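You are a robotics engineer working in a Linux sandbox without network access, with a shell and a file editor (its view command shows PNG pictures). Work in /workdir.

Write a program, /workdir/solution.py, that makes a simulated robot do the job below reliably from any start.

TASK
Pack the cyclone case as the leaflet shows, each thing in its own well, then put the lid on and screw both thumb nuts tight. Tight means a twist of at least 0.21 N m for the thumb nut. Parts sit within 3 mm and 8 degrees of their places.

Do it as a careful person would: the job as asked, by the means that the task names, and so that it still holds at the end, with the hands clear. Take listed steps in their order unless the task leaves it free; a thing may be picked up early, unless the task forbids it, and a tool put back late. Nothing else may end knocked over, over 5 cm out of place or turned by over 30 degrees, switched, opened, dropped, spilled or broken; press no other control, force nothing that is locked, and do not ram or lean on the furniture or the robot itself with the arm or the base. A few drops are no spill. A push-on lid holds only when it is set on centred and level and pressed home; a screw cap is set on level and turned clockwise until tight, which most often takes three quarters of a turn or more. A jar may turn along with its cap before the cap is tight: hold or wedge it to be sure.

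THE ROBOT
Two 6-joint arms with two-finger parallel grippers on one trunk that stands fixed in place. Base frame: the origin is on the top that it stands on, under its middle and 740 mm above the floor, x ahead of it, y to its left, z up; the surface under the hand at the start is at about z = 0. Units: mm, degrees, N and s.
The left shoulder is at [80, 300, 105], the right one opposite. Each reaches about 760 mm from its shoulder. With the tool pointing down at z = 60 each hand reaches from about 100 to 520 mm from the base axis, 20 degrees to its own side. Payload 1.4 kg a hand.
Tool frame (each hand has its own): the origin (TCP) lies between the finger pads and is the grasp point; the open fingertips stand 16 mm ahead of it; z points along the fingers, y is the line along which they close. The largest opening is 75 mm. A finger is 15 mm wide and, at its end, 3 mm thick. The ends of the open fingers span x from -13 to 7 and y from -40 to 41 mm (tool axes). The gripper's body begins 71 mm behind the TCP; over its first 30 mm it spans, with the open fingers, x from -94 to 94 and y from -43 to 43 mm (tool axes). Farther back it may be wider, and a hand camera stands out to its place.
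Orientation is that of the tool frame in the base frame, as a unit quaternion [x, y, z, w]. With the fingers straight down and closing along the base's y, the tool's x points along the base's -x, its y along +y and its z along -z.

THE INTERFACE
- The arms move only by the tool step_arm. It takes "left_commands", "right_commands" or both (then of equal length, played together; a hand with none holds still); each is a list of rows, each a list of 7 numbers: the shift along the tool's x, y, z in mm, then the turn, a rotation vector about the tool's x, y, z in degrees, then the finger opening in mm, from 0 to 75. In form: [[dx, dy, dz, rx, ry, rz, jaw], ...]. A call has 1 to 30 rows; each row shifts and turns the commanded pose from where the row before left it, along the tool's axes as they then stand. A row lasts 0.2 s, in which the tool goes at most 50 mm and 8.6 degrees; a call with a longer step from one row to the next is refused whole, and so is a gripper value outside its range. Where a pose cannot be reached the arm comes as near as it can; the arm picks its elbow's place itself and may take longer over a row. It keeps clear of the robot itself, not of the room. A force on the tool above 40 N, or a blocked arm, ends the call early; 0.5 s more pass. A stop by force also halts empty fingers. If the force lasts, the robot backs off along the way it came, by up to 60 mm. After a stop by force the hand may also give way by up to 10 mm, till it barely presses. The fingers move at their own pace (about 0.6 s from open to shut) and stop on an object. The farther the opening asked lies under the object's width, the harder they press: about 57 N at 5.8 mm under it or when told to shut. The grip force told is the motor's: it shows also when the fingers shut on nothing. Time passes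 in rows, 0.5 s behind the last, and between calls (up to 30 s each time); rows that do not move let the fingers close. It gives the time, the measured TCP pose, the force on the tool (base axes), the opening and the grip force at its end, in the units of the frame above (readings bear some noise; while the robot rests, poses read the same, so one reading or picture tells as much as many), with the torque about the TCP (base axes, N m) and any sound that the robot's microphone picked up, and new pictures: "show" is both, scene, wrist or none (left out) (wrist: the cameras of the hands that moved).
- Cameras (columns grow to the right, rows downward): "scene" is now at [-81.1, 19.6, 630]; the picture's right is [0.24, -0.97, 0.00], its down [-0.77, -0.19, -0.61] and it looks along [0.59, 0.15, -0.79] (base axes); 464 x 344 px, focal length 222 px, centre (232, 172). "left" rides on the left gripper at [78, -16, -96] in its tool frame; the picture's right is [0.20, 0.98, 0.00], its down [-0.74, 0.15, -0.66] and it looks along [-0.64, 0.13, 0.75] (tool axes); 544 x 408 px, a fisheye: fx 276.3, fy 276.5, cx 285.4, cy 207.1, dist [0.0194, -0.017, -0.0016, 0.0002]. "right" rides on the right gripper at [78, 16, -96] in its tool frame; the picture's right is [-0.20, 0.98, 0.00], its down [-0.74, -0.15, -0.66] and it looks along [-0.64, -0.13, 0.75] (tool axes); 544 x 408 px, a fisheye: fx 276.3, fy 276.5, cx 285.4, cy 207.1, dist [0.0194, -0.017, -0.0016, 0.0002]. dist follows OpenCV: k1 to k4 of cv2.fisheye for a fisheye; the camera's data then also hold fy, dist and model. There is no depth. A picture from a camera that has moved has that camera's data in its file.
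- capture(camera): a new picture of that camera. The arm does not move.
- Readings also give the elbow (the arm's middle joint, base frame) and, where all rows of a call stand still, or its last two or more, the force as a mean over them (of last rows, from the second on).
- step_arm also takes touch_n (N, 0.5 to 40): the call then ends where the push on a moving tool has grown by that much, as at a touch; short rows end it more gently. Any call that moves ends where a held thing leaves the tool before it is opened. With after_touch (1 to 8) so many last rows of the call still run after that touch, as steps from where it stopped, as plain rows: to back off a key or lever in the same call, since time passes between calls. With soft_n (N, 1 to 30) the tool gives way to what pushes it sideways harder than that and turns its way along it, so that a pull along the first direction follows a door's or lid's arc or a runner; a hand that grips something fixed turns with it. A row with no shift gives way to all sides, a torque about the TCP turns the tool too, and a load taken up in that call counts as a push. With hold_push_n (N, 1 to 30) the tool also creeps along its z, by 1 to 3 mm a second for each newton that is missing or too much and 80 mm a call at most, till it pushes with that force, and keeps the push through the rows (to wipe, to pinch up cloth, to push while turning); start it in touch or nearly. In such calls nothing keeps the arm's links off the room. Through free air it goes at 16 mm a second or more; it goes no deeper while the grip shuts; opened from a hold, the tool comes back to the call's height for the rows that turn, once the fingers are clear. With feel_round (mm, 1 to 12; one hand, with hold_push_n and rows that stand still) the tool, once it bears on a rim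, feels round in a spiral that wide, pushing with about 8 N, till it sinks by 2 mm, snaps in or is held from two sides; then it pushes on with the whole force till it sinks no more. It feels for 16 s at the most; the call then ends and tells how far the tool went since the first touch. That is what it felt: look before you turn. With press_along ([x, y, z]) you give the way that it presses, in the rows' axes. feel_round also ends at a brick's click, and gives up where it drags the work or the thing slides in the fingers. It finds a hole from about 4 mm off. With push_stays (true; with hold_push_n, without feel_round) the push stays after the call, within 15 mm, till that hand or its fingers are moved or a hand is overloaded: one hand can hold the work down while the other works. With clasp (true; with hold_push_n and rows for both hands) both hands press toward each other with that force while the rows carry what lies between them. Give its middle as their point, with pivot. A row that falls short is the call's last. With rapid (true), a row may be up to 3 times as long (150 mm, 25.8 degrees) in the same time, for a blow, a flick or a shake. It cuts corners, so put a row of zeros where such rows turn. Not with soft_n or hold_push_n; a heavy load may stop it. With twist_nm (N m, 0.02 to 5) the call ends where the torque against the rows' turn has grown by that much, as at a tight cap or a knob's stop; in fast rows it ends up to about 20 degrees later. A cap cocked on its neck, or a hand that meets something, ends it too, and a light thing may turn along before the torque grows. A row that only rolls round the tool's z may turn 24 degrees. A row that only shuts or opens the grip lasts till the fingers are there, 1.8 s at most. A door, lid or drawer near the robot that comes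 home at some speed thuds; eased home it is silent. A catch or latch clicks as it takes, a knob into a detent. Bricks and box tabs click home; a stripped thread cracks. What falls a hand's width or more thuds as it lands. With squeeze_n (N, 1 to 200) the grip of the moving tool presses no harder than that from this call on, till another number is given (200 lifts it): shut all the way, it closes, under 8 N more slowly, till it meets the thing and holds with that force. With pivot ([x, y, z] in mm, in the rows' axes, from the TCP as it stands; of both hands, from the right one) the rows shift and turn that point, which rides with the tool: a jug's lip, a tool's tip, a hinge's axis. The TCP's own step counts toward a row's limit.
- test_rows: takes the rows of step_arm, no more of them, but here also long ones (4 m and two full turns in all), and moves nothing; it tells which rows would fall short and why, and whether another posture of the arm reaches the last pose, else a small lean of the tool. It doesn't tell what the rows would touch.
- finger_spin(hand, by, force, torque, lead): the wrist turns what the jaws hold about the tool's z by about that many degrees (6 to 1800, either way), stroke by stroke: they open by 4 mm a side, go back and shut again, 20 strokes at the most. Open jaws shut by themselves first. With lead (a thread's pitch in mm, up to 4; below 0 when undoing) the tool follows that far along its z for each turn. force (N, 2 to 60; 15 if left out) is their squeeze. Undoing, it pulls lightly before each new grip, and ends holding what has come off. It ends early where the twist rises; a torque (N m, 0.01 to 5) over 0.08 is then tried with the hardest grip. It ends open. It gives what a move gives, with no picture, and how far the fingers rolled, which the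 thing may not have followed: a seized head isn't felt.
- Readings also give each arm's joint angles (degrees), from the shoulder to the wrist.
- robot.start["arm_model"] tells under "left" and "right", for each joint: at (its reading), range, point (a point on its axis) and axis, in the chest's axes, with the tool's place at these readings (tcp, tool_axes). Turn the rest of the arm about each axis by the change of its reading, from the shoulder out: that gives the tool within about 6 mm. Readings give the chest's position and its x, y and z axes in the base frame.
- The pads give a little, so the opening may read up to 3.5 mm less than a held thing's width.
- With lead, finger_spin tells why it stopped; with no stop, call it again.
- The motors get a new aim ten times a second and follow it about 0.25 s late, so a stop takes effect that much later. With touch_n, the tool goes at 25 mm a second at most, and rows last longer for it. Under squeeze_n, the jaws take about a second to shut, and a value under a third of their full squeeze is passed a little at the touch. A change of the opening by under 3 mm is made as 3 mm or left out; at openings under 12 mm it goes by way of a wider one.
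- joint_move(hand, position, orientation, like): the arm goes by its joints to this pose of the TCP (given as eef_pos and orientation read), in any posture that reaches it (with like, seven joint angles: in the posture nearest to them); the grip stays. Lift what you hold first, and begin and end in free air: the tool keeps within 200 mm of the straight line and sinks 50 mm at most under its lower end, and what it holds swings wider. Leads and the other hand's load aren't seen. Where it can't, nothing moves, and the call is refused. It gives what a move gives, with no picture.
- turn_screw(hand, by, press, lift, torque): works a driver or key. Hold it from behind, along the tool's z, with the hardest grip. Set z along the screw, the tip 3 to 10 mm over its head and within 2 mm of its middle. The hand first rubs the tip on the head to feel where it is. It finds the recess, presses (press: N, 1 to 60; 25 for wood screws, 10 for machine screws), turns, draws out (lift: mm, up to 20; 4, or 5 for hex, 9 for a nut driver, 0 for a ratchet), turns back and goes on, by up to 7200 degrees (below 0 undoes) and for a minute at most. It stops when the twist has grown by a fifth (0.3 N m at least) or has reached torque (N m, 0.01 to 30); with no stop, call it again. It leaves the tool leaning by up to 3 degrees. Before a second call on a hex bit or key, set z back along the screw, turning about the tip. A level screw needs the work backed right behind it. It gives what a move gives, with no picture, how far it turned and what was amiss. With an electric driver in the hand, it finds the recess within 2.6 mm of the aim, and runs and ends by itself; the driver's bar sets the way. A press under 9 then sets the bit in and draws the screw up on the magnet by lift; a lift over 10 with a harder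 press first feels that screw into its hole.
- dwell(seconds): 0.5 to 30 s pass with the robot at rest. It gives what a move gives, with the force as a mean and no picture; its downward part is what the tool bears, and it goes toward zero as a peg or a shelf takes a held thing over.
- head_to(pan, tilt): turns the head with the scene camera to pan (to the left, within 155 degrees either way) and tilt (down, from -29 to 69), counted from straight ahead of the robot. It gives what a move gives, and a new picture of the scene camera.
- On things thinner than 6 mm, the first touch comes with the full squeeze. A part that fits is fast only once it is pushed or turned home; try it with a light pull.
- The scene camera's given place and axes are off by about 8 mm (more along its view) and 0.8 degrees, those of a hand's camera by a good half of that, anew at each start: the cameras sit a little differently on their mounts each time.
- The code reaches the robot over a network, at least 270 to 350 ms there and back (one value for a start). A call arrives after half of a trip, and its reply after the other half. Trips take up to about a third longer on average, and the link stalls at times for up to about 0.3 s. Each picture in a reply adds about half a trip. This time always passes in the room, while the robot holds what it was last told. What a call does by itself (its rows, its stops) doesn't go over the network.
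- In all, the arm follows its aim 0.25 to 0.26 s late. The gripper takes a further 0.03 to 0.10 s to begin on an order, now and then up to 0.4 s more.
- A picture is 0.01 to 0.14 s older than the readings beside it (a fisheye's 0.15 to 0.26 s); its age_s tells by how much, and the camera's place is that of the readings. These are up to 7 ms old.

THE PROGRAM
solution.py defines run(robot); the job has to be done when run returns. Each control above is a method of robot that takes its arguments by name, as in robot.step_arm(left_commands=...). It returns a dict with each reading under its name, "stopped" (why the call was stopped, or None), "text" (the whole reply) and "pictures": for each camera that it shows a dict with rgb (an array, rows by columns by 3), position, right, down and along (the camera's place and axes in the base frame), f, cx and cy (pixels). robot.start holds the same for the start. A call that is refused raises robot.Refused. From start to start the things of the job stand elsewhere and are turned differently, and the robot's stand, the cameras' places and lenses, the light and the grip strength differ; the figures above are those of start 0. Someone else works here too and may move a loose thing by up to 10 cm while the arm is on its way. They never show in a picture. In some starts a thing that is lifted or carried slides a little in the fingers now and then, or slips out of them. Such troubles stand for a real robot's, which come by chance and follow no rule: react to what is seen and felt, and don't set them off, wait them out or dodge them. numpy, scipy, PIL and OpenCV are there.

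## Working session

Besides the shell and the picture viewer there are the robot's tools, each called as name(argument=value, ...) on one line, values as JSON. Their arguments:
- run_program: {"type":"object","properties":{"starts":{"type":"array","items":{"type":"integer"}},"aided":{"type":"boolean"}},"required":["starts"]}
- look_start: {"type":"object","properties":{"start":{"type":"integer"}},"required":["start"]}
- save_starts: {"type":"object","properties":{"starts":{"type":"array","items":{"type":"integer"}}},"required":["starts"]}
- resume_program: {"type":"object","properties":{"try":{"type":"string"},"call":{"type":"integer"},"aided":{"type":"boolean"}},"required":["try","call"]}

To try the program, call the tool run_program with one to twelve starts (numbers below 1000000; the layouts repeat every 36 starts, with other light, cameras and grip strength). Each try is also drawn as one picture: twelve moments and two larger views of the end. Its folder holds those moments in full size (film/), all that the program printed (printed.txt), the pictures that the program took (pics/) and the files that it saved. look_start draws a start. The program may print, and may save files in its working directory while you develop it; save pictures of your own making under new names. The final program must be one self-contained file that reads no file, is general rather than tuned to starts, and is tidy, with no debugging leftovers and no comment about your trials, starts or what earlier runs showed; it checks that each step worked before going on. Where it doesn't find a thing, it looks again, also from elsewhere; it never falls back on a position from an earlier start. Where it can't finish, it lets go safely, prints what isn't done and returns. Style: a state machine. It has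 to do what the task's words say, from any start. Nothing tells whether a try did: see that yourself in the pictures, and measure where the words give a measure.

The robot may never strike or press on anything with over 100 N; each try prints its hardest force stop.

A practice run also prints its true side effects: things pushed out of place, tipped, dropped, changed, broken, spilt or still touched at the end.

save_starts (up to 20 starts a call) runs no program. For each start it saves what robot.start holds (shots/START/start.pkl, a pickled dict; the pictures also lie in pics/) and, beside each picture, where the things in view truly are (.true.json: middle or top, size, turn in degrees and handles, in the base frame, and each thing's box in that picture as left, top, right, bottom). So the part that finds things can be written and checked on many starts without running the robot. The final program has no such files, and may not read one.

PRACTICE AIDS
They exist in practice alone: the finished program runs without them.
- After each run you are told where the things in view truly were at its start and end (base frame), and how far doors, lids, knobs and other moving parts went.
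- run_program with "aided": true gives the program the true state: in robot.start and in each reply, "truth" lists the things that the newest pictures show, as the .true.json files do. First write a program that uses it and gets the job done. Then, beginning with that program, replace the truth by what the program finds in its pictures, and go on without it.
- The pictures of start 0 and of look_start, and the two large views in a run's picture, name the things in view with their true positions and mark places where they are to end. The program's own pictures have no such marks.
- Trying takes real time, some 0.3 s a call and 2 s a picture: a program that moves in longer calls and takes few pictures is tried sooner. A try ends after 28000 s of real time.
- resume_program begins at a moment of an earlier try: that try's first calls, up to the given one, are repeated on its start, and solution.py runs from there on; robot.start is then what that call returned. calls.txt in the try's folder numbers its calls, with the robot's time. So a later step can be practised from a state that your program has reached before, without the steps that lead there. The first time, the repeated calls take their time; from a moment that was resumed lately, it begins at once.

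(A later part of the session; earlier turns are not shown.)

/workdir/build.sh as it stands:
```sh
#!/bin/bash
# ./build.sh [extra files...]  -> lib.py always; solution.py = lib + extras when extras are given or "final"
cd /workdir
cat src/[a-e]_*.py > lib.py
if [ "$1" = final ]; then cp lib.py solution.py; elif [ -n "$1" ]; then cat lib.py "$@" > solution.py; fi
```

```bash
cd /workdir; sed -n 1,370p src/c_vision.py
```

```text
# ---------------------------------------------------------------- pictures

STRIDE = 3
SIGHT = 280.0
RANDOM = np.random.default_rng(0)


def climb(score, dims, rounds=6, count=100):
    """The best of a brood of vectors that starts as standard normal draws, and its score."""
    brood = np.vstack([np.zeros(dims), RANDOM.normal(size=(3 * count, dims))])
    for _ in range(rounds):
        scores = score(brood)
        elite = brood[np.argsort(-scores)[:count // 8]]
        a, b, c = elite[RANDOM.integers(len(elite), size=(3, count))]
        brood = np.vstack([elite, a + 0.6 * (b - c) + RANDOM.normal(0, 0.02, a.shape)])
    return brood[0], scores.max()


class Lens:
    """A camera's projection and the colour that the table has in it."""

    def __init__(self, picture):
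        self.height, self.width = picture["rgb"].shape[:2]
        self.focal = np.array([picture["f"], picture.get("fy", picture["f"])])
        self.centre = np.array([picture["cx"], picture["cy"]])
        self.angles = np.linspace(0, 1.55, 800)
        self.radii = np.tan(self.angles)
        if "dist" in picture:
            self.radii = self.angles * np.polyval([*picture["dist"][::-1], 1], self.angles ** 2)
        cells = np.stack(np.meshgrid(np.arange(1, self.width + 1, STRIDE), np.arange(1, self.height + 1, STRIDE)), -1)
        self.rows, self.columns = cells.shape[:2]
        self.cells = cells.reshape(-1, 2)
        self.grid = self.rays(self.cells)
        self.white = None

    def pixels(self, points):
        out = np.hypot(points[..., 0], points[..., 1]) + 1e-9
        scale = np.interp(np.arctan2(out, points[..., 2]), self.angles, self.radii) / out
        return points[..., :2] * scale[..., None] * self.focal + self.centre

    def rays(self, pixels):
        flat = (pixels - self.centre) / self.focal
        angle = np.interp(norm(flat), self.radii, self.angles)[..., None]
        return np.concatenate([unit(flat) * np.sin(angle), np.cos(angle)], -1)

    def inside(self, pixels, margin=0):
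        u, v = pixels[..., 0], pixels[..., 1]
        return ((u >= margin) & (u <= self.width - 1 - margin) & (v >= margin) & (v <= self.height - 1 - margin)
                & ((u - self.centre[0]) ** 2 + (v - self.centre[1]) ** 2 < (292 - margin) ** 2))

    def index(self, pixels):
        """Flat pixel and cell numbers."""
        u = np.clip(pixels[..., 0] + 0.5, 0, self.width - 1).astype(int)
        v = np.clip(pixels[..., 1] + 0.5, 0, self.height - 1).astype(int)
        return v * self.width + u, v // STRIDE * self.columns + u // STRIDE

    def balance(self, rgb):
        """Takes the table's colour from the commonest light, greenish shade of a picture."""
        rgb = rgb[::2, ::2].reshape(-1, 3) + 1.0
        tint = np.log(rgb[:, [0, 2]] / rgb[:, [1]])
        green = (tint[:, 0] < -0.02) & (tint[:, 0] > -0.6) & (abs(tint[:, 1] + 0.08) < 0.25) & (rgb[:, 1] > 60)
        if green.mean() > 0.05:
            near = norm(tint - np.median(tint[green], 0)) < 0.06
            self.white = np.median(rgb[green & near], 0) if (green & near).any() else self.white


class View:
    """One picture, with the log-likelihood of every paint at each of its pixels."""

    def __init__(self, lens, picture, mount):
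        self.lens, self.mount = lens, mount
        self.rgb = cv2.GaussianBlur(np.float32(picture["rgb"]), (0, 0), 0.7)
        if lens.white is None:
            lens.balance(self.rgb)
        white = np.float32(TABLE_RGB if lens.white is None else lens.white)
        colour = np.log(self.rgb.reshape(-1, 3) / white + np.float32(0.08)).T
        terms = np.vstack([colour, colour[[0, 1, 2, 0, 0, 1]] * colour[[0, 1, 2, 1, 2, 2]]])
        self.like = np.zeros((UNKNOWN + 1, colour.shape[1]), np.float32)
        for row, (mean, triangle, stray) in zip(self.like, COLOURS.values()):
            mean, root = np.array(mean), np.zeros((3, 3))
            root[np.tril_indices(3)] = triangle
            k = np.linalg.inv(root @ root.T)
            weights = np.float32([*(k @ mean), *(-np.diag(k) / 2), -k[0, 1], -k[0, 2], -k[1, 2]])
            level = (np.log(np.linalg.det(k)) - mean @ k @ mean) / 2 - 2
            np.maximum(weights @ terms + np.float32(level), np.float32(np.log(stray)), out=row)

    @property
    def camera(self):
        return self.mount.pose()

    def shows(self, point):
        return self.lens.inside(self.lens.pixels(apply(inv(self.camera), point[None])), 5)[0]

    def gain(self, paint, other, pixel):
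        """How much better one paint explains the pixels than another."""
        return np.clip(self.like[paint, pixel] - self.like[other, pixel], -4, 4)

    def match(self, shape, poses, behind, density=1):
        """Summed gain and visible area (px) of a shape at some poses."""
        points, normals, paints, area = shape.skin(density * int(60 + min(shape.radius ** 2 / 15, 900)))
        poses = inv(self.camera) @ poses
        points = apply(poses, points)
        far = norm(points)
        facing = -np.sum(points * (normals @ np.swapaxes(poses[..., :3, :3], -1, -2)), -1)
        pixels = self.lens.pixels(points)
        pixel, cell = self.lens.index(pixels)
        depth, paint = behind
        shown = (facing > 0) & self.lens.inside(pixels) & (far < depth[cell] + 3)
        weight = shown * facing / far ** 3 * area * self.lens.focal.prod()
        return np.sum(weight * self.gain(paints, paint[cell], pixel), -1), weight.sum(-1)

    def find_edges(self, pixels, normals, paints, reach):
        """Offsets along the normals to the steps between two paints; NaN where there is none."""
        steps = np.arange(-reach - 2, reach + 2.1, 0.5)
        lines = np.float32(pixels[:, None] + normals[:, None] * steps[:, None])
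        aside = np.float32(normals[:, None, ::-1] * (1, -1))
        profile = sum(cv2.remap(self.rgb, lines + k * aside, None, cv2.INTER_LINEAR) for k in (-1, 0, 1)) / 3
        slope = norm(profile[:, 4:] - profile[:, :-4]) / 2
        side = np.clip(self.gain(paints[:, :1], paints[:, 1:], self.lens.index(lines)[0]), -2, 2)
        contrast = side[:, :-8] - side[:, 8:]
        left, peak, right = slope[:, 1:-3], slope[:, 2:-2], slope[:, 3:-1]
        merit = np.log(peak + 1e-3) + 0.5 * contrast - (steps[4:-4] / reach) ** 2
        merit[(peak < left) | (peak <= right) | (peak < 2.5) | (contrast < 0.7)] = -np.inf
        best = np.arange(len(merit)), merit.argmax(1)
        fine = (right - left)[best] / np.maximum((2 * peak - left - right)[best], 1e-6) / 4
        return np.where(np.isfinite(merit[best]), steps[4:-4][best[1]] + fine, np.nan)

    def marks(self, parts, count, reach):
        """For the first so many parts: points on their visible edges, the normals, and where the picture has them."""
        lens, camera = self.lens, self.camera
        owner, local, points, ahead = [], [], [], []
        for k, (shape, pose) in enumerate(parts[:count]):
            T = inv(camera) @ pose
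            p, along = shape.outline(place(inv(T)), np.clip(shape.radius / norm(place(T)) / 7, 3 / lens.focal[0], 6 / lens.focal[0]))
            owner, local = owner + [np.full(len(p), k)], local + [p]
            points, ahead = points + [apply(T, p)], ahead + [apply(T, p + 0.1 * along)]
        owner, local, points, ahead = (np.concatenate(a) for a in (owner, local, points, ahead))
        pixels = lens.pixels(points)
        normals = unit(lens.pixels(ahead) - pixels)[:, ::-1] * (1, -1)
        i = np.flatnonzero(lens.inside(pixels, reach + 4))
        probes = pixels[i, None] + normals[i, None] * np.array([-2.5, -1, 0, 1, 2.5])[:, None]
        depth, paint = (a.reshape(-1, 5) for a in front(cast(parts, camera, lens.rays(probes).reshape(-1, 3))))
        clean = ((depth[:, 2] > norm(points[i]) - 0.5) & (paint[:, 1] != paint[:, 3])
                 & (paint[:, 0] == paint[:, 1]) & (paint[:, 3] == paint[:, 4]))
        i, paint = i[clean], paint[clean]
        offsets = self.find_edges(pixels[i], normals[i], paint[:, [1, 3]], reach) if len(i) else np.zeros(0)
        found = pixels[i] + normals[i] * offsets[:, None]
        return [(local[i][own], normals[i][own], found[own]) for k in range(count) for own in [owner[i] == k]]

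    def tug(self, camera, pose, marks, reach):
        """Stiffness and force with which the marks draw a thing, and how many of them agree with it."""
        local, normals, found = (a[np.isfinite(marks[2][:, 0])] for a in marks)
        points = apply(pose, local)
        pixels = self.lens.pixels(apply(inv(camera), points + np.vstack([np.zeros(3), 0.01 * np.eye(3)])[:, None]))
        miss = np.sum((found - pixels[0]) * normals, 1)
        slope = np.sum((pixels[1:] - pixels[0]) * normals, 2).T / 0.01
        wrench = np.hstack([np.cross(points, slope), slope])
        weight = 1 / (1 + (miss / (0.3 * reach)) ** 2) / (0.5 ** 2 * max(1, len(miss) / 40))
        return wrench.T * weight @ wrench, wrench.T @ (weight * miss), np.exp(-miss ** 2 / 2).sum()

    def rate(self, shape, pose, others, behind):
        camera = self.camera
        marks = self.marks([(shape, pose), *others], 1, 2)[0]
        return Fit(pose, *self.match(shape, pose, behind, 3), self.tug(camera, pose, marks, 2)[2], len(marks[0]))

    def search(self, shape, pivot, pose, sigma, behind):
        """The pose, loose about a pivot, at which a shape's paints explain most."""
        free, offset = np.flatnonzero(sigma > 0.5), inv(pivot) @ pose

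        def poses(z):
            v = np.zeros(z.shape[:-1] + (6,))
            v[..., free] = z * sigma[free]
            return pivot @ twist(v) @ offset

        z, gain = climb(lambda z: self.match(shape, poses(z), behind)[0], len(free), 2 + len(free), 24 * len(free))
        return poses(z), gain

    def settle(self, shape, pivot, pose, sigma, others):
        """The pose, loose about a pivot, at which a shape's edges fit best."""
        camera, offset, v = self.camera, inv(pivot) @ pose, np.zeros(6)
        spring = 1 / (sigma + 1e-3) ** 2
        for reach in (5, 3):
            marks = self.marks([(shape, pose), *others], 1, reach)[0]
            for _ in range(3):
                stiffness, force, _ = self.tug(camera, pose, marks, reach)
                screws = adjoint(pivot @ twist(v))
                v += np.linalg.solve(screws.T @ stiffness @ screws + np.diag(spring), screws.T @ force - spring * v)
                pose = pivot @ twist(v) @ offset
        return pose


class Fit(namedtuple("Fit", "pose gain area support marks")):
    """How a thing at a pose agrees with a picture: by colour over its area, and by edges at its marks."""

    @property
    def merit(self):
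        return self.gain / max(60, np.sqrt(self.area)) + self.support - 0.4 * self.marks

    @property
    def rank(self):
        """Where a picture leaves it open, a thing more likely stands than lies."""
        return self.merit + 4 * (self.pose[2, 2] > 0.9)

    @property
    def good(self):
        colour, edges = self.gain / max(self.area, 1), self.support / max(self.marks, 1)
        return self.support > 7 and colour > 0.3 and edges > 0.4 and colour + 4 * edges > 3.4

    @property
    def fair(self):
        """Shiny things mirror the table and pale ones have faint edges, so one clear sign may make up for the other."""
        return (self.good or self.support > max(20, 0.5 * self.marks) and self.gain > -0.2 * self.area
                or self.support > max(12, 0.25 * self.marks) and self.gain > 2.2 * self.area)


def cast(parts, camera, rays):
    """Depth and paint that each (shape, pose) shows along camera rays; the table comes last."""
    depth = np.full((len(parts) + 1, len(rays)), np.inf, np.float32)
    paint = np.full(depth.shape, TABLE, np.uint8)
    for k, (shape, pose) in enumerate(parts):
        T = inv(pose) @ camera
        i = rays_near(apply(inv(T), shape.middle[None])[0], shape.radius, np.zeros(3), rays)
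        if len(i):
            depth[k, i], paint[k, i] = shape.hit(place(T), rays[i] @ T[:3, :3].T)
    depth[-1] = (camera[2, 3] + 5) / np.maximum(-rays @ camera[2, :3], 1e-3)
    return depth, paint


def front(layers, without=None):
    """Depth and paint of the nearest layer."""
    depth, paint = layers if without is None else (np.delete(a, without, 0) for a in layers)
    nearest = depth.argmin(0), np.arange(depth.shape[1])
    return depth[nearest], paint[nearest]


# ---------------------------------------------------------------- the filter
# Six unknowns belong to each frame: a rotation vector and a shift, or an arm's joint errors.

JOINT_ERROR = np.full(6, 2.0)
SAG = np.array([0.4, 0.4, 0.4, 1.3, 1.3, 1.3])
MOUNT_ERROR = np.array([0.5, 0.5, 0.5, 3.5, 3.5, 3.5])
HEAD_ERROR = np.array([0.8, 0.8, 0.8, 6.0, 6.0, 10.0])
FLAT = np.array([0.05, 0.05, 8.0, 7.0, 7.0, 0.1])
ASKEW = np.array([10.0, 10.0, 8.0, 7.0, 7.0, 9.0])
SLID = np.array([0.4, 10.0, 0.4, 4.0, 0.2, 4.0])
SEATED = np.array([1.0, 1.0, 0.5, 0.4, 0.4, 0.3])
NUDGE = np.array([0.0, 0.0, 0.1, 0.3, 0.3, 0.0])
PAD = 6.0
FIXED = np.full(6, 0.01)
READING = np.array([0.06, 0.06, 0.06, 0.05, 0.05, 0.05])


def slop_of(kind, slop):
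    """A nut's outline hardly tells its tilt, so that isn't left loose."""
    return np.minimum(slop, (1, 1, 99, 99, 99, 99)) if kind == "nut" else slop


def adjoint(T):
    """Maps a twist in the frame T to spin (radians) and shift at the origin of the base frame."""
    spin = np.radians(T[:3, :3])
    return np.block([[spin, np.zeros((3, 3))], [np.cross(place(T), spin.T).T, T[:3, :3]]])


class Filter:
    def __init__(self):
        self.x, self.cov = np.zeros(0), np.zeros((0, 0))

    def new_slot(self):
        self.x, self.cov = np.pad(self.x, (0, 6)), np.pad(self.cov, (0, 6))
        return slice(len(self.x) - 6, len(self.x))

    def fade(self, slot, keep, sigma):
        """Keeps a share of what is known about a slot and makes up the rest with noise."""
        self.x[slot] *= keep
        self.cov[slot] *= keep
        self.cov[:, slot] *= keep
        self.blur(slot, np.sqrt(1 - keep ** 2) * sigma)

    def blur(self, slot, sigma):
        self.cov[slot, slot] += np.diag(np.square(sigma))

    def measure(self, rows, misses, noise):
        """Takes in that rows @ (change of the unknowns) should come to the misses; noise is a covariance's root."""
        gain = np.linalg.solve(rows @ self.cov @ rows.T + noise @ noise.T, rows @ self.cov).T
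        self.x += gain @ misses
        self.cov -= gain @ rows @ self.cov


class Frame:
    """The pose parent @ anchor @ (twist of the unknowns) @ offset."""

    def __init__(self, state, parent, anchor, sigma):
        self.state, self.slot = state, state.new_slot()
        self.parent, self.anchor, self.offset = parent, anchor, EYE
        state.blur(self.slot, sigma)

    def pivot(self):
        return (self.parent.pose() if self.parent else EYE) @ self.anchor @ twist(self.state.x[self.slot])

    def pose(self):
        return self.pivot() @ self.offset

    def screws(self):
        """How the frame moves with each unknown of the filter."""
        screws = self.parent.screws() if self.parent else np.zeros((6, len(self.state.x)))
        screws[:, self.slot] = adjoint(self.pivot())
        return screws

    def put(self, parent, pivot, pose, sigma):
        """Starts anew at a pose, loose about the pivot's axes."""
        self.parent, self.offset = parent, inv(pivot) @ pose
        self.anchor = inv(parent.pose()) @ pivot if parent else pivot
        self.state.fade(self.slot, 0.0, sigma)

    def hand_over(self, parent, pivot):
        """Rides with another parent from now on, and keeps what is known of its pose."""
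        change = np.eye(len(self.state.x))
        change[self.slot] = np.linalg.solve(adjoint(pivot), self.screws() - (parent.screws() if parent else 0))
        cov = change @ self.state.cov @ change.T
        self.put(parent, pivot, self.pose(), FIXED)
        self.state.cov = cov


class Joints(Frame):
    """An arm's flange, from its joint readings and their errors."""

    def __init__(self, state, hand):
        super().__init__(state, None, EYE, JOINT_ERROR)
        self.hand, self.read = hand, np.zeros(6)

    def error(self):
        return self.state.x[self.slot]

    def angles(self):
        return self.read + self.error()

    def limits(self):
        """The range of the true angles; neither they nor their readings get past the joints' ends."""
        return LOW + np.maximum(self.error(), 0), HIGH + np.minimum(self.error(), 0)

    def pose(self):
        return forward(self.hand, self.angles())

    def screws(self):
        screws = np.zeros((6, len(self.state.x)))
        pose, slope = slopes(self.hand, self.angles())
        screws[:, self.slot] = adjoint(pose) @ slope
        return screws


class Body(Frame):
    """A thing that has been seen; it is loose, held, packed, or lost from sight."""

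    def __init__(self, state, kind):
        super().__init__(state, None, EYE, FLAT)
        self.kind, self.shape, self.round = kind, SHAPES[kind], KINDS[kind].period == 0
        self.status, self.slop, self.facing, self.sightings, self.fit = "lost", FLAT, 0.0, 0, None
        self.strayed = False

    @property
    def fallen(self):
        return bool(self.pose()[2, 2] < 0.9)

    def middle(self):
        return apply(self.pose(), self.shape.middle[None])[0]

    def put(self, parent, pivot, pose, sigma):
        """A torch looks the same however it is rolled, so a loose one counts as level."""
        if self.kind == "torch" and self.status == "loose":
            pose = pose @ about(self.shape.middle, turn(0, heading(pose[2, [2, 1]] * (1, -1))))
```

```bash
cd /workdir; sed -n 370,732p src/c_vision.py; cat /tmp/tplan.txt | cut -c1-200 | head -20
```

```text
            pose = pose @ about(self.shape.middle, turn(0, heading(pose[2, [2, 1]] * (1, -1))))
        super().put(parent, pivot, pose, sigma)

    def lay(self, pose, slop=FLAT):
        """Starts anew at a pose; slop tells in which ways it may lie otherwise."""
        self.status, self.slop = "loose", slop_of(self.kind, slop) * (1, 1, not self.round or pose[2, 2] < 0.9, 1, 1, 1)
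        self.put(None, shift(*apply(pose, self.shape.middle[None])[0]), pose, self.slop)


class Finger:
    def __init__(self, tool, side):
        self.tool, self.side, self.width = tool, side, 75.0
        self.kind, self.status, self.shape, self.screws = "finger", "finger", FINGERS[side > 0], tool.screws

    def pose(self):
        return self.tool.pose() @ shift(y=self.side * self.width / 2)


# ---------------------------------------------------------------- the scene

# What rides with a camera shows the same errors in each picture, so it counts for less.
TRUST = {"held": 0.5, "finger": 0.5, "leaflet": 0.2}
UNSEEN_HEIGHT = 85.0
# These look the same either way up; when one has fallen over, its top points away from where it stood.
ENDS_ALIKE = ("candle", "bandage", "tin", "matchbox")


class World:
    """What is known of the things, arms and cameras; it learns from readings and pictures."""

    def __init__(self, start):
        self.state, self.bodies = Filter(), []
        self.joints = {hand: Joints(self.state, hand) for hand in HANDS}
        self.tool = {hand: Frame(self.state, self.joints[hand], EYE, SAG) for hand in HANDS}
        self.camera = {hand: Frame(self.state, self.tool[hand], MOUNT[hand], MOUNT_ERROR) for hand in HANDS}
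        self.camera["scene"] = Frame(self.state, None, EYE, HEAD_ERROR)
        self.fingers = {hand: [Finger(self.tool[hand], side) for side in (-1, 1)] for hand in HANDS}
        self.unsighted, self.floor = set(HANDS), UNSEEN_HEIGHT
        self.balks, self.failures = ({hand: [] for hand in HANDS} for _ in range(2))
        self.lens = {name: Lens(picture) for name, picture in start["pictures"].items()}
        self.read(start)

    def read(self, reply):
        for hand in HANDS:
            pose, slope = slopes(hand, joints_of(reply, hand))
            miss = untwist(inv(pose) @ tool_of(reply, hand)) / READING
            slope = slope / READING[:, None]
            angles = joints_of(reply, hand) + np.linalg.solve(slope.T @ slope + np.eye(6) / 0.05 ** 2, slope.T @ miss)
            self.state.fade(self.tool[hand].slot, np.exp(-norm(angles - self.joints[hand].read) / 40), SAG)
            self.joints[hand].read = angles
            for finger in self.fingers[hand]:
                finger.width = reply[hand + "_width"]

    def present(self, *kinds):
        return [b for b in self.bodies if b.status != "lost" and (not kinds or b.kind in kinds)]

    @property
    def case(self):
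        return next(b for b in self.bodies if b.kind == "case")

    def shape_of(self, kind):
        return next((b.shape for b in self.bodies if b.kind == kind), SHAPES[kind])

    def pack(self, body, pose):
        """Makes a body a part of the case, at a pose in it."""
        body.put(self.case, self.case.pose() @ pose, self.case.pose() @ pose, FIXED)
        body.status = "packed"
        self.shape_case()

    def unpack(self, body):
        body.status = "lost"
        self.shape_case()

    def shape_case(self):
        packed = [b for b in self.bodies if b.status == "packed"]
        covered = WELL_KINDS * any(b.kind == "lid" for b in packed)
        self.case.shape = Shape(*SHAPES["case"].solids,
                                *(solid.moved(b.anchor) for b in packed if b.kind not in covered for solid in b.shape.solids))

    def add(self, kind, pose, slop=FLAT):
        """Lays a thing of this kind at a pose: the nearest lost one, or a new one."""
        lost = [b for b in self.bodies if b.kind == kind and b.status == "lost"]
        body = min(lost, key=lambda b: norm(place(b.pose()) - place(pose))) if lost else Body(self.state, kind)
        if not lost:
            self.bodies.append(body)
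        elif kind in ENDS_ALIKE and pose[2, 2] < 0.3:
            fall = apply(pose, body.shape.middle[None])[0] - body.middle() + 200 * body.pose()[:3, 2]
            pose = pose @ about(body.shape.middle, turn(0, 180 * (fall[:2] @ pose[:2, 2] < 0)))
        body.lay(pose, slop)
        body.facing, body.sightings = 0.0, 1
        return body

    def grasp(self, hand, body):
        """The fingers have shut on a body, which centres and squares it between them."""
        pivot, pose = self.tool[hand].pose() @ shift(z=PAD), body.pose()
        closing = abs(pivot[:3, 1] @ pose[:3, :3])
        axis = np.argmax((0, np.hypot(*closing[:2]), closing[2]) if body.round else closing)
        others, rolls = [k for k in (2, 0, 1) if k != axis], body.round and axis == 1
        across = unit(np.cross(pivot[:3, 1], pose[:3, others[0]]))
        pivot[:3, :3] = np.c_[across, pivot[:3, 1], np.cross(across, pivot[:3, 1])]
        centre = apply(inv(pose), place(pivot)[None]) * (not rolls, 1, 1)
        centre[0, axis] = body.shape.middle[axis]
        body.hand_over(self.tool[hand], pivot)
        body.status, body.slop = "held", slop_of(body.kind, SLID)
        self.state.blur(body.slot, np.array([3, 0.7, 0 if rolls else 5, 0.5, 5, 0.3]))
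        poses = body.anchor @ twist(np.vstack([np.zeros(6), 0.01 * np.eye(6)])) @ body.offset
        misses = np.c_[apply(poses, centre)[:, 0, 1], np.degrees(poses[:, 1, others]) * (1, not rolls)]
        rows = np.zeros((3, len(self.state.x)))
        rows[:, body.slot] = (misses[1:] - misses[0]).T / 0.01
        self.state.measure(rows, -misses[0], np.diag([0.4, 0.5, 0.5]))

    def touch(self, body, base, height):
        """A body's foot rests at a height on another body."""
        foot = place(body.pose())
        row = np.r_[np.cross(foot, Z), Z] @ (body.screws() - base.screws())
        self.state.measure(row[None], np.array([height - (foot - place(base.pose()))[2]]), np.array([[1.0]]))

    def arm_parts(self, hand, q=None):
        upper, fore, wrist, tool = links(hand, self.joints[hand].angles() if q is None else q)
        return [(UPPER_ARM, upper), (FOREARM, fore), (WRIST_BLOCK, wrist), (GRIPPER, tool), (STALK[hand], tool)]

    def scenery(self, name, first=None):
        """The bodies to compare with a camera's picture, and all parts that it may show, those first."""
        bodies = [b for b in self.present() if b.status != "packed"] + self.fingers.get(name, [])
        first = bodies if first is None else first
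        parts = [(b.shape, b.pose()) for b in first + [b for b in bodies if b not in first]]
        parts += [(POLE_FOOT if name == "scene" else POLE, EYE)]
        for hand in HANDS:
            parts += [(FOOT, shift(*BASE[hand][:2]))] + self.arm_parts(hand)[:4 if hand == name else 5]
            parts += [(f.shape, f.pose()) for f in self.fingers[hand] if hand != name]
        return first, parts

    def render(self, name):
        bodies, parts = self.scenery(name)
        return bodies, parts, cast(parts, self.camera[name].pose(), self.lens[name].grid)

    def observe(self, name, picture, kinds=(), fallen=()):
        """Learns from a picture; looks in it for new things of some kinds, and for fallen ones."""
        camera = self.camera[name]
        view = View(self.lens[name], picture, camera)
        if name == "scene":
            camera.anchor = shift(*picture["position"])
            camera.anchor[:3, :3] = np.array([picture["right"], picture["down"], picture["along"]]).T
        if name in self.unsighted:
            self.sight_fingers(name, view)
        pull = self.align(name, view, "loose")
        for body in self.review(name, view, [b for b in self.present() if b.parent is camera.parent and b.status == "held"]):
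            pull[body.slot] = 0
        self.refine(name, view, None, pull)
        loose = [b for b in self.present() if b.status == "loose" and b.kind != "leaflet"]
        changed = self.review(name, view, loose)
        changed += self.detect(name, view, sorted({*kinds, *(b.kind for b in loose if b.status == "lost")}), fallen)
        if changed:
            self.refine(name, view, changed, 0)
        return view

    def sight_fingers(self, name, view):
        """Learns how a hand's camera sits, if both fingers stand out clearly."""
        before = self.state.x.copy(), self.state.cov.copy()
        self.unsighted.remove(name)
        self.refine(name, view, self.fingers[name], self.align(name, view, "finger"))
        fingers, parts = self.scenery(name, self.fingers[name])
        if any(view.tug(view.camera, finger.pose(), marks, 2)[2] <= 0.65 * max(len(marks[0]), 20)
               for finger, marks in zip(fingers, view.marks(parts, 2, 2))):
            self.state.x, self.state.cov = before
            self.unsighted.add(name)

    def align(self, name, view, status):
        """Shifts the camera till the paints of some bodies fall on their colours; gives the change."""
        lens, camera, pull = view.lens, self.camera[name], np.zeros(len(self.state.x))
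        for _ in range(3):
            bodies, _, layers = self.render(name)
            depth, paint = front(layers)
            still = [k for k, b in enumerate(bodies) if b.status == status and b.kind != "leaflet"]
            owner = layers[0].argmin(0)
            shown = np.isin(owner, still) & lens.inside(lens.cells)
            if shown.sum() < 30:
                break
            pose = camera.pose()
            shares = np.bincount(owner[shown], minlength=len(bodies))
            screws = sum(bodies[k].screws() * shares[k] / shown.sum() for k in still if shares[k]) - camera.screws()
            screws = np.linalg.solve(adjoint(pose), screws)
            root = np.linalg.cholesky(screws @ self.state.cov @ screws.T + 1e-6 * np.eye(6)) * 1.3
            points = lens.grid[shown] * depth[shown, None]
            flow = (lens.pixels(apply(twist(root.T * 0.01), points)) - lens.cells[shown]) / 0.01
            spread = np.sqrt(np.mean(np.sum(flow ** 2, (0, 2))))
            if spread < 1.5:
                break
            flat = paint.reshape(lens.rows, lens.columns)
            band = cv2.morphologyEx(flat, cv2.MORPH_GRADIENT, np.ones((3, 3)), iterations=int(2 + spread / 2)).ravel()
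            chosen = RANDOM.permutation(np.flatnonzero(band[shown]))[:700]
            cells, paints, flow = lens.cells[shown][chosen], paint[shown][chosen], flow[:, chosen]
            clear = (owner == len(layers[0]) - 1) | np.isin(owner, still)

            def score(z):
                pixels = cells + np.tensordot(z, flow, 1)
                pixel, cell = lens.index(pixels)
                return np.sum(view.gain(paints, TABLE, pixel) * clear[cell] * lens.inside(pixels), 1) / 8 - np.sum(z * z, 1)

            z = climb(score, 6, 9, int(np.clip(12 * spread, 80, 300)))[0]
            change = self.state.cov @ screws.T @ np.linalg.solve(root.T, z) * 1.3 ** 2
            self.state.x += change
            pull += change
            if np.abs(np.tensordot(z, flow, 1)).max() < 12:
                break
        return pull

    def review(self, name, view, chosen):
        """Follows things that have shifted or face the other way, and drops those that are gone; lists the first."""
        if not chosen:
            return []
        bodies, parts, layers = self.render(name)
        changed = []
        for k, body in enumerate(bodies):
            if body not in chosen:
                continue
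            body.fit, whole = None, np.isfinite(layers[0][k]).sum() * STRIDE ** 2
            if whole < 200:
                continue
            behind, others = front(layers, k), parts[:k] + parts[k + 1:]
            old = best = view.rate(body.shape, body.pose(), others, behind)
            if old.area < max(200, 0.25 * whole):
                continue
            pivot = body.pivot() if body.status == "held" else shift(*body.middle())
            seated = body.status == "loose" and body.parent is not None
            for scale, enough in ((0, 1.0 if body.status == "held" else 0.7), (1, 0.7), (2.5, 0.5)):
                if best.fair and (seated or best.support >= enough * best.marks):
                    break
                pose = view.search(body.shape, pivot, old.pose, scale * body.slop, behind)[0] if scale else old.pose
                new = view.rate(body.shape, view.settle(body.shape, pivot, pose, body.slop, others), others, behind)
                swing = between(new.pose[:3, 2], old.pose[:3, 2]) / body.slop[:2].max()
                if new.fair and new.merit > max(best.merit, old.merit + 3 + 0.15 * old.marks + swing ** 2 / 4):
                    best = new
            if KINDS[body.kind].period == 360 and body.status == "loose" and body.facing < 60 and best.pose[2, 2] > 0.9:
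                pose = view.search(body.shape, pivot, best.pose @ turn(2, 180), body.slop / 2, behind)[0]
                new = view.rate(body.shape, view.settle(body.shape, pivot, pose, body.slop, others), others, behind)
                body.facing += best.merit - new.merit
                best, body.facing = new if body.facing < 0 else best, abs(body.facing)
            if body.strayed and body.parent is None and (body.fallen or best.support < 0.7 * best.marks):
                for new, slop in self.fits(view, body.kind, True, behind, others):
                    middle = apply(new.pose, body.shape.middle[None])[0]
                    if new.good and new.rank > best.rank + 3 and norm(middle - place(pivot)) < body.shape.radius:
                        best, pivot, body.slop = new, shift(*middle), slop
            body.fit, body.sightings = best, body.sightings + best.good
            if best is not old:
                body.put(body.parent, pivot, best.pose, body.slop)
                changed.append(body)
            elif (old.gain < -0.3 * old.area - 700 and old.support < 0.35 * old.marks
                  and body.status != "held" and view.shows(body.middle())):
                body.status = "lost"
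        return changed

    def guesses(self, view, kind, fallen, behind, count=2400):
        """Poses that bring a spot of a kind's telltale paints on a like pixel which nothing known explains."""
        lens, camera, shape = view.lens, view.camera, self.shape_of(kind)
        points, normals, paints, _ = shape.skin(400)
        rays, pixel = lens.grid @ camera[:3, :3].T, lens.index(lens.cells)[0]
        sight = SIGHT + 5 * shape.radius
        usable = lens.inside(lens.cells) & (camera[2, 3] - shape.high[2] < -rays[:, 2] * sight)
        lies = rests(kind)[:None if fallen else 1]
        grounds = [0.0] + [z for seat in WELLS if seat.kind == kind and fallen for z in (0.0, FOAM, seat.z)]
        found = [np.zeros((0, 4, 4))]
        for paint in (PAINT[name] for name in KINDS[kind].telltales):
            odd = np.flatnonzero(usable & (view.gain(paint, behind[1], pixel) > 2) & (view.like[paint, pixel] > -1))
            if len(odd) > 5 and paint in paints:
                n = min(count, 30 * len(odd)) * (1 + 3 * fallen)
                cell, sample = RANDOM.choice(odd, n), RANDOM.choice(np.flatnonzero(paints == paint), n)
                ground = RANDOM.choice(grounds, n)
                poses = shift(z=ground) @ turn(2, RANDOM.uniform(0, 360, n)) @ lies[RANDOM.integers(len(lies), size=n)]
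                spot = apply(poses, points[sample, None])[:, 0]
                far = (camera[2, 3] - spot[:, 2]) / np.maximum(-rays[cell, 2], 1e-3)
                poses[:, :3, 3] += place(camera) + rays[cell] * far[:, None] - spot
                facing = np.einsum("nij,nj,ni->n", poses[:, :3, :3], normals[sample], rays[cell]) < 0
                on_case = np.any([b.shape.distance(apply(inv(b.pose()), place(poses) * (1, 1, 0.1))) < 10
                                  for b in self.present("case")] + [np.zeros(n, bool)], 0)
                found.append(poses[facing & (far > 0) & (far < np.minimum(behind[0][cell] + 10, sight)) & (on_case == (ground > 0))])
        return np.vstack(found)

    def candidates(self, view, kind, fallen, behind):
        """The distinct poses at which a kind's paints explain most, each with its slop."""
        shape, period = self.shape_of(kind), KINDS[kind].period
        poses = self.guesses(view, kind, fallen, behind)
        if not len(poses):
            return
        gain = np.array([1, 1.5]) @ np.hstack([view.match(shape, part, behind) for part in np.array_split(poses, 1 + len(poses) // 300)])
        middles = apply(poses, shape.middle[None])[:, 0]
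        for _ in range(KINDS[kind].count + 3 + 3 * fallen):
            k = gain.argmax()
            if gain[k] < 300:
                return
            pivot, slop = shift(*middles[k]), slop_of(kind, ASKEW if shape.lowest(poses[k]) > 1 else FLAT)
            sigma = np.r_[slop[:2], 15.0 * (period > 0 or poses[k, 2, 2] < 0.9), np.full(2, shape.radius / 5), slop[5]]
            pose, merit = view.search(shape, pivot, poses[k], sigma, behind)
            middle = apply(pose, shape.middle[None])[0]
            if merit > 0:
                yield pose, slop
            if merit > 0 and period == 360:
                yield view.search(shape, shift(*middle), pose @ turn(2, 180), sigma / 2, behind)[0], slop
            alike = (between(poses[:, :3, 2], pose[:3, 2]) < 50) & (norm(middles - middle) < 0.7 * shape.radius)
            gain[alike & ((merit > 0) | (norm(middles - middles[k]) < 0.3 * shape.radius))] = gain[k] = 0

    def fits(self, view, kind, fallen, behind, parts):
        """How well each candidate of a kind fits, with its slop."""
        shape = self.shape_of(kind)
        for pose, slop in self.candidates(view, kind, fallen, behind):
            pose = view.settle(shape, shift(*apply(pose, shape.middle[None])[0]), pose, slop, parts)
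            yield view.rate(shape, pose, parts, behind), slop

    def detect(self, name, view, kinds, fallen):
        """Adds the things that explain the most of what is still unexplained, best first; lists them."""
        if not kinds:
            return []
        _, parts, layers = self.render(name)
        behind, added = front(layers), []
        open_view = np.full(len(behind[0]), np.inf), behind[1]
        fits = [(fit, slop, kind) for kind in kinds for fit, slop in self.fits(view, kind, kind in fallen, behind, parts)]
        for fit, slop, kind in sorted(fits, key=lambda f: -f[0].rank):
            shape = self.shape_of(kind)
            fit = view.rate(shape, fit.pose, parts, behind) if added and fit.good else fit
            middle = apply(fit.pose, shape.middle[None])
            if (fit.good and fit.area > max(300, 0.45 * view.match(shape, fit.pose, open_view)[1])
                    and view.shows(middle[0]) and min(other.distance(apply(inv(pose), middle))[0] for other, pose in parts) > -4
                    and len(self.present(kind)) < KINDS[kind].count + 2 * (shape.radius < 100)):
                added.append(self.add(kind, fit.pose, slop))
                added[-1].fit, added[-1].strayed = fit, kind in fallen
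                _, parts, layers = self.render(name)
                behind = front(layers)
        return added

    def find_leaflet(self, name, view):
        """Looks for the leaflet, which stands behind the case."""
        _, parts, layers = self.render(name)
        shape, pose = SHAPES["leaflet"], self.case.pose() @ LEAFLET_PLACE
        slop = np.array([0.05, 0.05, 2.0, 20.0, 20.0, 0.1])
        for _ in range(2):
            pose = view.settle(shape, pose, view.search(shape, pose, pose, slop, front(layers))[0], slop, parts)
            slop = slop / 2
        self.add("leaflet", pose)

    def refine(self, name, view, bodies, pull):
        """Fits the edges of some bodies, or all, by an iterated Kalman update from a state pulled off its prior."""
        state, prior = self.state, self.state.x - pull
        for reach in (6, 3, 2):
            bodies, parts = self.scenery(name, bodies)
            if not bodies:
                return
            shown = [(b, m) for b, m in zip(bodies, view.marks(parts, len(bodies), reach))
                     if len(m[0]) and not (b.status == "finger" and name in self.unsighted)]
            for _ in range(2):
                info, push = np.zeros(state.cov.shape), np.zeros(len(prior))
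                camera, moves = view.camera, view.mount.screws()
                for body, marks in shown:
                    stiffness, force, _ = view.tug(camera, body.pose(), marks, reach)
                    trust = TRUST.get(body.status, TRUST.get(body.kind, 1.0))
                    screws = (body.screws() - moves) * trust
                    info += screws.T @ stiffness @ screws
                    push += screws.T @ force * trust
                system = np.eye(len(prior)) + state.cov @ info
                state.x = prior + np.linalg.solve(system, state.cov @ (push + info @ (state.x - prior)))
        cov = np.linalg.solve(system, state.cov)
        state.cov = (cov + cov.T) / 2
```

```bash
cd /workdir; sleep 200; cat /tmp/tplan.txt | cut -c1-300 | head -30; cat x11.py; cat dev.py | head -80
```

```text
0 41s canL45/24 lidL40/30*
6 42s tubL62/24* flaL64/27* lidL40/23*
7 44s tinL54/39* lidL50/29*
15 39s tubL50/22* lidL40/27
18 45s tubL62/26* canL54/23* lidL35/21*
STOP_AT=lambda j: j.robot.n>1800 or sum(j.setbacks.values())>50
import sys, types, os, io, json
STOP_AT = RESUME = None; DROP = {}
def _pid(o):
    if isinstance(o, Shape):
        for k, v in SHAPES.items():
            if v is o: return ('shape', k)
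        for k, v in enumerate(FINGERS):
            if v is o: return ('finger', k)
    if isinstance(o, Spy): return ('robot', 0)
    if isinstance(o, type) and globals().get(o.__name__) is o and o.__module__ == __name__: return ('class', o.__name__)
def dump(job, path):
    with open(path, 'wb') as f:
        p = pickle.Pickler(f, 2); p.persistent_id = _pid
        def red(o): return (getattr, (o.__self__, o.__func__.__name__))
        p.dispatch_table = {types.MethodType: red}
        d = dict(job.__dict__); d['state'] = job.state.__name__; p.dump(d)
class OldStation(Station):
    def __new__(c, *a): return Station(*a) if len(a) == 8 else Station(*a[:4], a[4] - 20, *a[4:])
def load(path, robot):
    u = pickle.Unpickler(open(path, 'rb'))
    u.persistent_load = lambda k: {'shape': SHAPES.get, 'finger': lambda i: FINGERS[i], 'robot': lambda _: robot, 'class': lambda n: OldStation if n == 'Station' else globals().get(n)}[k[0]](k[1])
    job = Dev.__new__(Dev); job.__dict__.update(u.load()); job.state = getattr(job, job.state)
    [job.world.__dict__.setdefault(a, {h: [] for h in HANDS}) for a in ('balks', 'failures')]
    for b in job.world.bodies: b.__dict__.setdefault('strayed', False)
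    return job
def F(v, n=1): return '[' + ' '.join('%.*f' % (n, x) for x in np.ravel(v)) + ']'
class Dev(Job):
    def say(s, *a): log('[%d %.0f]' % (s.robot.n, s.robot.last['t'] if hasattr(s.robot, 'last') else 0), *a)
    def true(s, b):
        c = [t for t in s.robot.truth or [] if NAME.get(t['name']) == b.kind]
        return min(c, key=lambda t: norm(np.array(t['centre']) - b.middle())) if c else None
    def cmp(s, b):
        c = s.true(s.world.case)
        if c: s.C = tpose(c)
        t = s.true(b); f = b.fit; o = '%s %s ' % (b.kind, b.status) + ('fit %.1f %.0f/%d ' % (f.gain / f.area, f.support, f.marks) if f else 'unseen ')
        if not t or not hasattr(s, 'C'): return o
        e = apply(inv(s.world.case.pose()), b.middle()[None])[0]; tt = apply(inv(s.C), np.array([t['centre']]))[0]
        return o + 'err %s tilt %.0f/%s' % (F(e - tt), between(b.pose()[:3, 2], Z), t['tilt'])
    def look(s, kinds=()):
        t = time.process_time(); before = set(s.world.present()); v = super().look(kinds); now = set(s.world.present())
        s.say('   look', s.cmp(s.plan.body) if s.plan and s.state.__name__ not in ('survey', 'inspect') else '', *['+' + b.kind + F(b.middle(), 0) for b in now - before], *['-' + b.kind for b in before - now])
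        return v
    def lower(s, height, *a, **k):
        r = super().lower(height, *a, **k)
        if s.plan.seat: s.say('   lower %.0f foot' % height, F(s.foot()), 'tilt %.1f' % between(s.plan.body.pose()[:3, 2], Z), 'F', F(s.arm.reading('contact_force'), 0))
        return r
    def plunge(s, high, low, *a, **k):
        arm = s.arm; drive = arm.drive; tip = k.get('tip', EYE); trace = []
        def spy(aims, **o):
            r = drive(aims, **o); trace.append(arm.miss(high, tip)); return r
        arm.drive = spy
        try: super().plunge(high, low, *a, **k)
        finally: del arm.drive
        s.say('   plunge', s.state.__name__, s.plan.body.kind, *[F(t[2:]) for t in trace[:-1]], '->', F(arm.miss(low, tip)[2:]), 'F', F(arm.reading('contact_force'), 0))
    def shut(s, *a):
        super().shut(*a); s.robot.torques = []
    def tighten(s):
        r = super().tighten(); t = s.true(s.plan.body); s.say('   torques', s.robot.torques, t and t['yaw']); return r
    def grip(s):
        s.say('   at', F(s.arm.miss(s.plan.body.pose() @ s.station.hold)[3:]) if not s.plan.body.round else '')
        return super().grip()
    def lift(s):
        b = s.plan.body; how = DROP.pop(b.kind, None)
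        if not how: return super().lift()
        arm = s.arm; T = arm.pose(); up = shift(z=25 if b.kind != 'nut' else 30) @ T
        for a in (how, -how):
            tilted = about(place(up), twist(np.r_[b.pose()[:3, abs(a) - 1] * np.sign(a) * 52, 0, 0, 0])) @ up
            q, spare = reachable(s.world, arm.hand, tilted[None])
            if spare[0] > 1 and Room(s.world, arm.hand).rest(q, 55)[0] > 0: break
        else: DROP[b.kind] = how; return super().lift()
        s.move(up, tilted); s.say('DROP', b.kind); arm.set_jaw(70); arm.straight(shift(z=50) @ arm.pose()); arm.set_jaw(0); raise Setback('dropped on purpose')
    def step(s):
        name = s.state.__name__
        if name not in ('survey', 'grip', 'sink', 'lift', 'screw'): dump(s, 'ck_%04d_%s.pkl' % (s.robot.n, name))
        t = time.process_time(); n = sum(s.setbacks.values())
        try: s.state = s.state()
        except (Setback, s.robot.Refused) as e:
            s.say('SETBACK', name, repr(e)[:200]); s.setbacks[s.plan and s.plan.body] += 1; s.state = s.recover
        p = s.plan; more = ''
        if name == 'choose' and p and s.state == s.approach:
```

```bash
cd /workdir; timeout 560 python tfall.py 0 24 2>&1 | cut -c1-200 | tail -30; ./build.sh spy.py dev.py x11.py
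```

```text
0 58 5s tin at [680. 222.  12.] gap 30 up [ 0. -1.  0.]: tinL30/113_ tinL45/59_ tinL60/16
1 25 8s tin at [618. 191.  51.] gap 9 up [-1.  0.  0.]: tinL45/64_ tinL40/26* tinL0/5
2 5 8s battery at [ 88. -71.  16.] gap 6 up [-1.  0.  0.]: batR0/104_ batR0/78_ batL50/35
3 5 1s battery at [ 135. -275.   16.] gap 2 up [-1.  0.  0.]: FAIL
4 33 4s matchbox at [381. -70.  18.] gap 11 up [-1.  0.  0.]: matR15/49_ matL40/21* matL0/5
5 31 4s candle at [450. -43.  15.] gap 0 up [-1.  0.  0.]: canR15/60_ canL30/28* canL0/4
6 24 4s tin at [236.  -8.  12.] gap 30 up [0. 1. 0.]: tinR30/58_ tinL55/15
7 8 3s tin at [268. -17.  51.] gap 23 up [-1.  0.  0.]: tinL60/28
8 33 4s flask at [531. 296.  14.] gap 1 up [-1.  0.  0.]: flaL30/75_ flaR40/24* flaL0/5
9 22 1s bandage at [212.  31.  18.] gap 30 up [-1.  0.  0.]: banR50/18
10 35 4s matchbox at [528.  47.  18.] gap 15 up [-1.  0.  0.]: matR30/60_ matL40/21* matL0/5
11 13 4s battery at [268.  -5.  16.] gap 14 up [-1.  0.  0.]: batL20/64_ batR28/31* batL20/8
12 3 3s battery at [ 436. -252.   16.] gap 0 up [-1.  0.  0.]: batR30/85_ batL10/46_ batR50/18
13 7 2s bandage at [356. -67.  18.] gap 1 up [-1.  0.  0.]: banR30/40
14 130 0s candle at [736. 143.  15.] gap 23 up [-1.  0.  0.]: FAIL
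15 8 0s candle at [752. 305.  15.] gap 30 up [-1.  0.  0.]: FAIL
16 27 4s tin at [245. -11.  12.] gap 29 up [ 0. -1.  0.]: tinL30/55_ tinR50/16
17 34 3s candle at [433. 313.  15.] gap 1 up [-1.  0.  0.]: canL10/71_ canL50/19
18 7 2s tube at [690. 244.  12.] gap 0 up [-1.  0.  0.]: tubL50/96_ tubL50/35
19 29 4s tube at [473. 289.  12.] gap 1 up [-1.  0.  0.]: tubL0/51_ tubR36/23* tubL0/4
20 7 3s battery at [ 200. -224.   16.] gap 30 up [-1.  0.  0.]: batR0/67_ batR50/39* batL20/8
21 19 2s candle at [631. 169.  15.] gap 25 up [-1.  0.  0.]: canL50/49_ canL50/19
22 35 1s tube at [301. 207.  12.] gap 0 up [-1.  0.  0.]: tubL50/23
23 10 1s candle at [521.  73.  15.] gap 0 up [-1.  0.  0.]: FAIL
```

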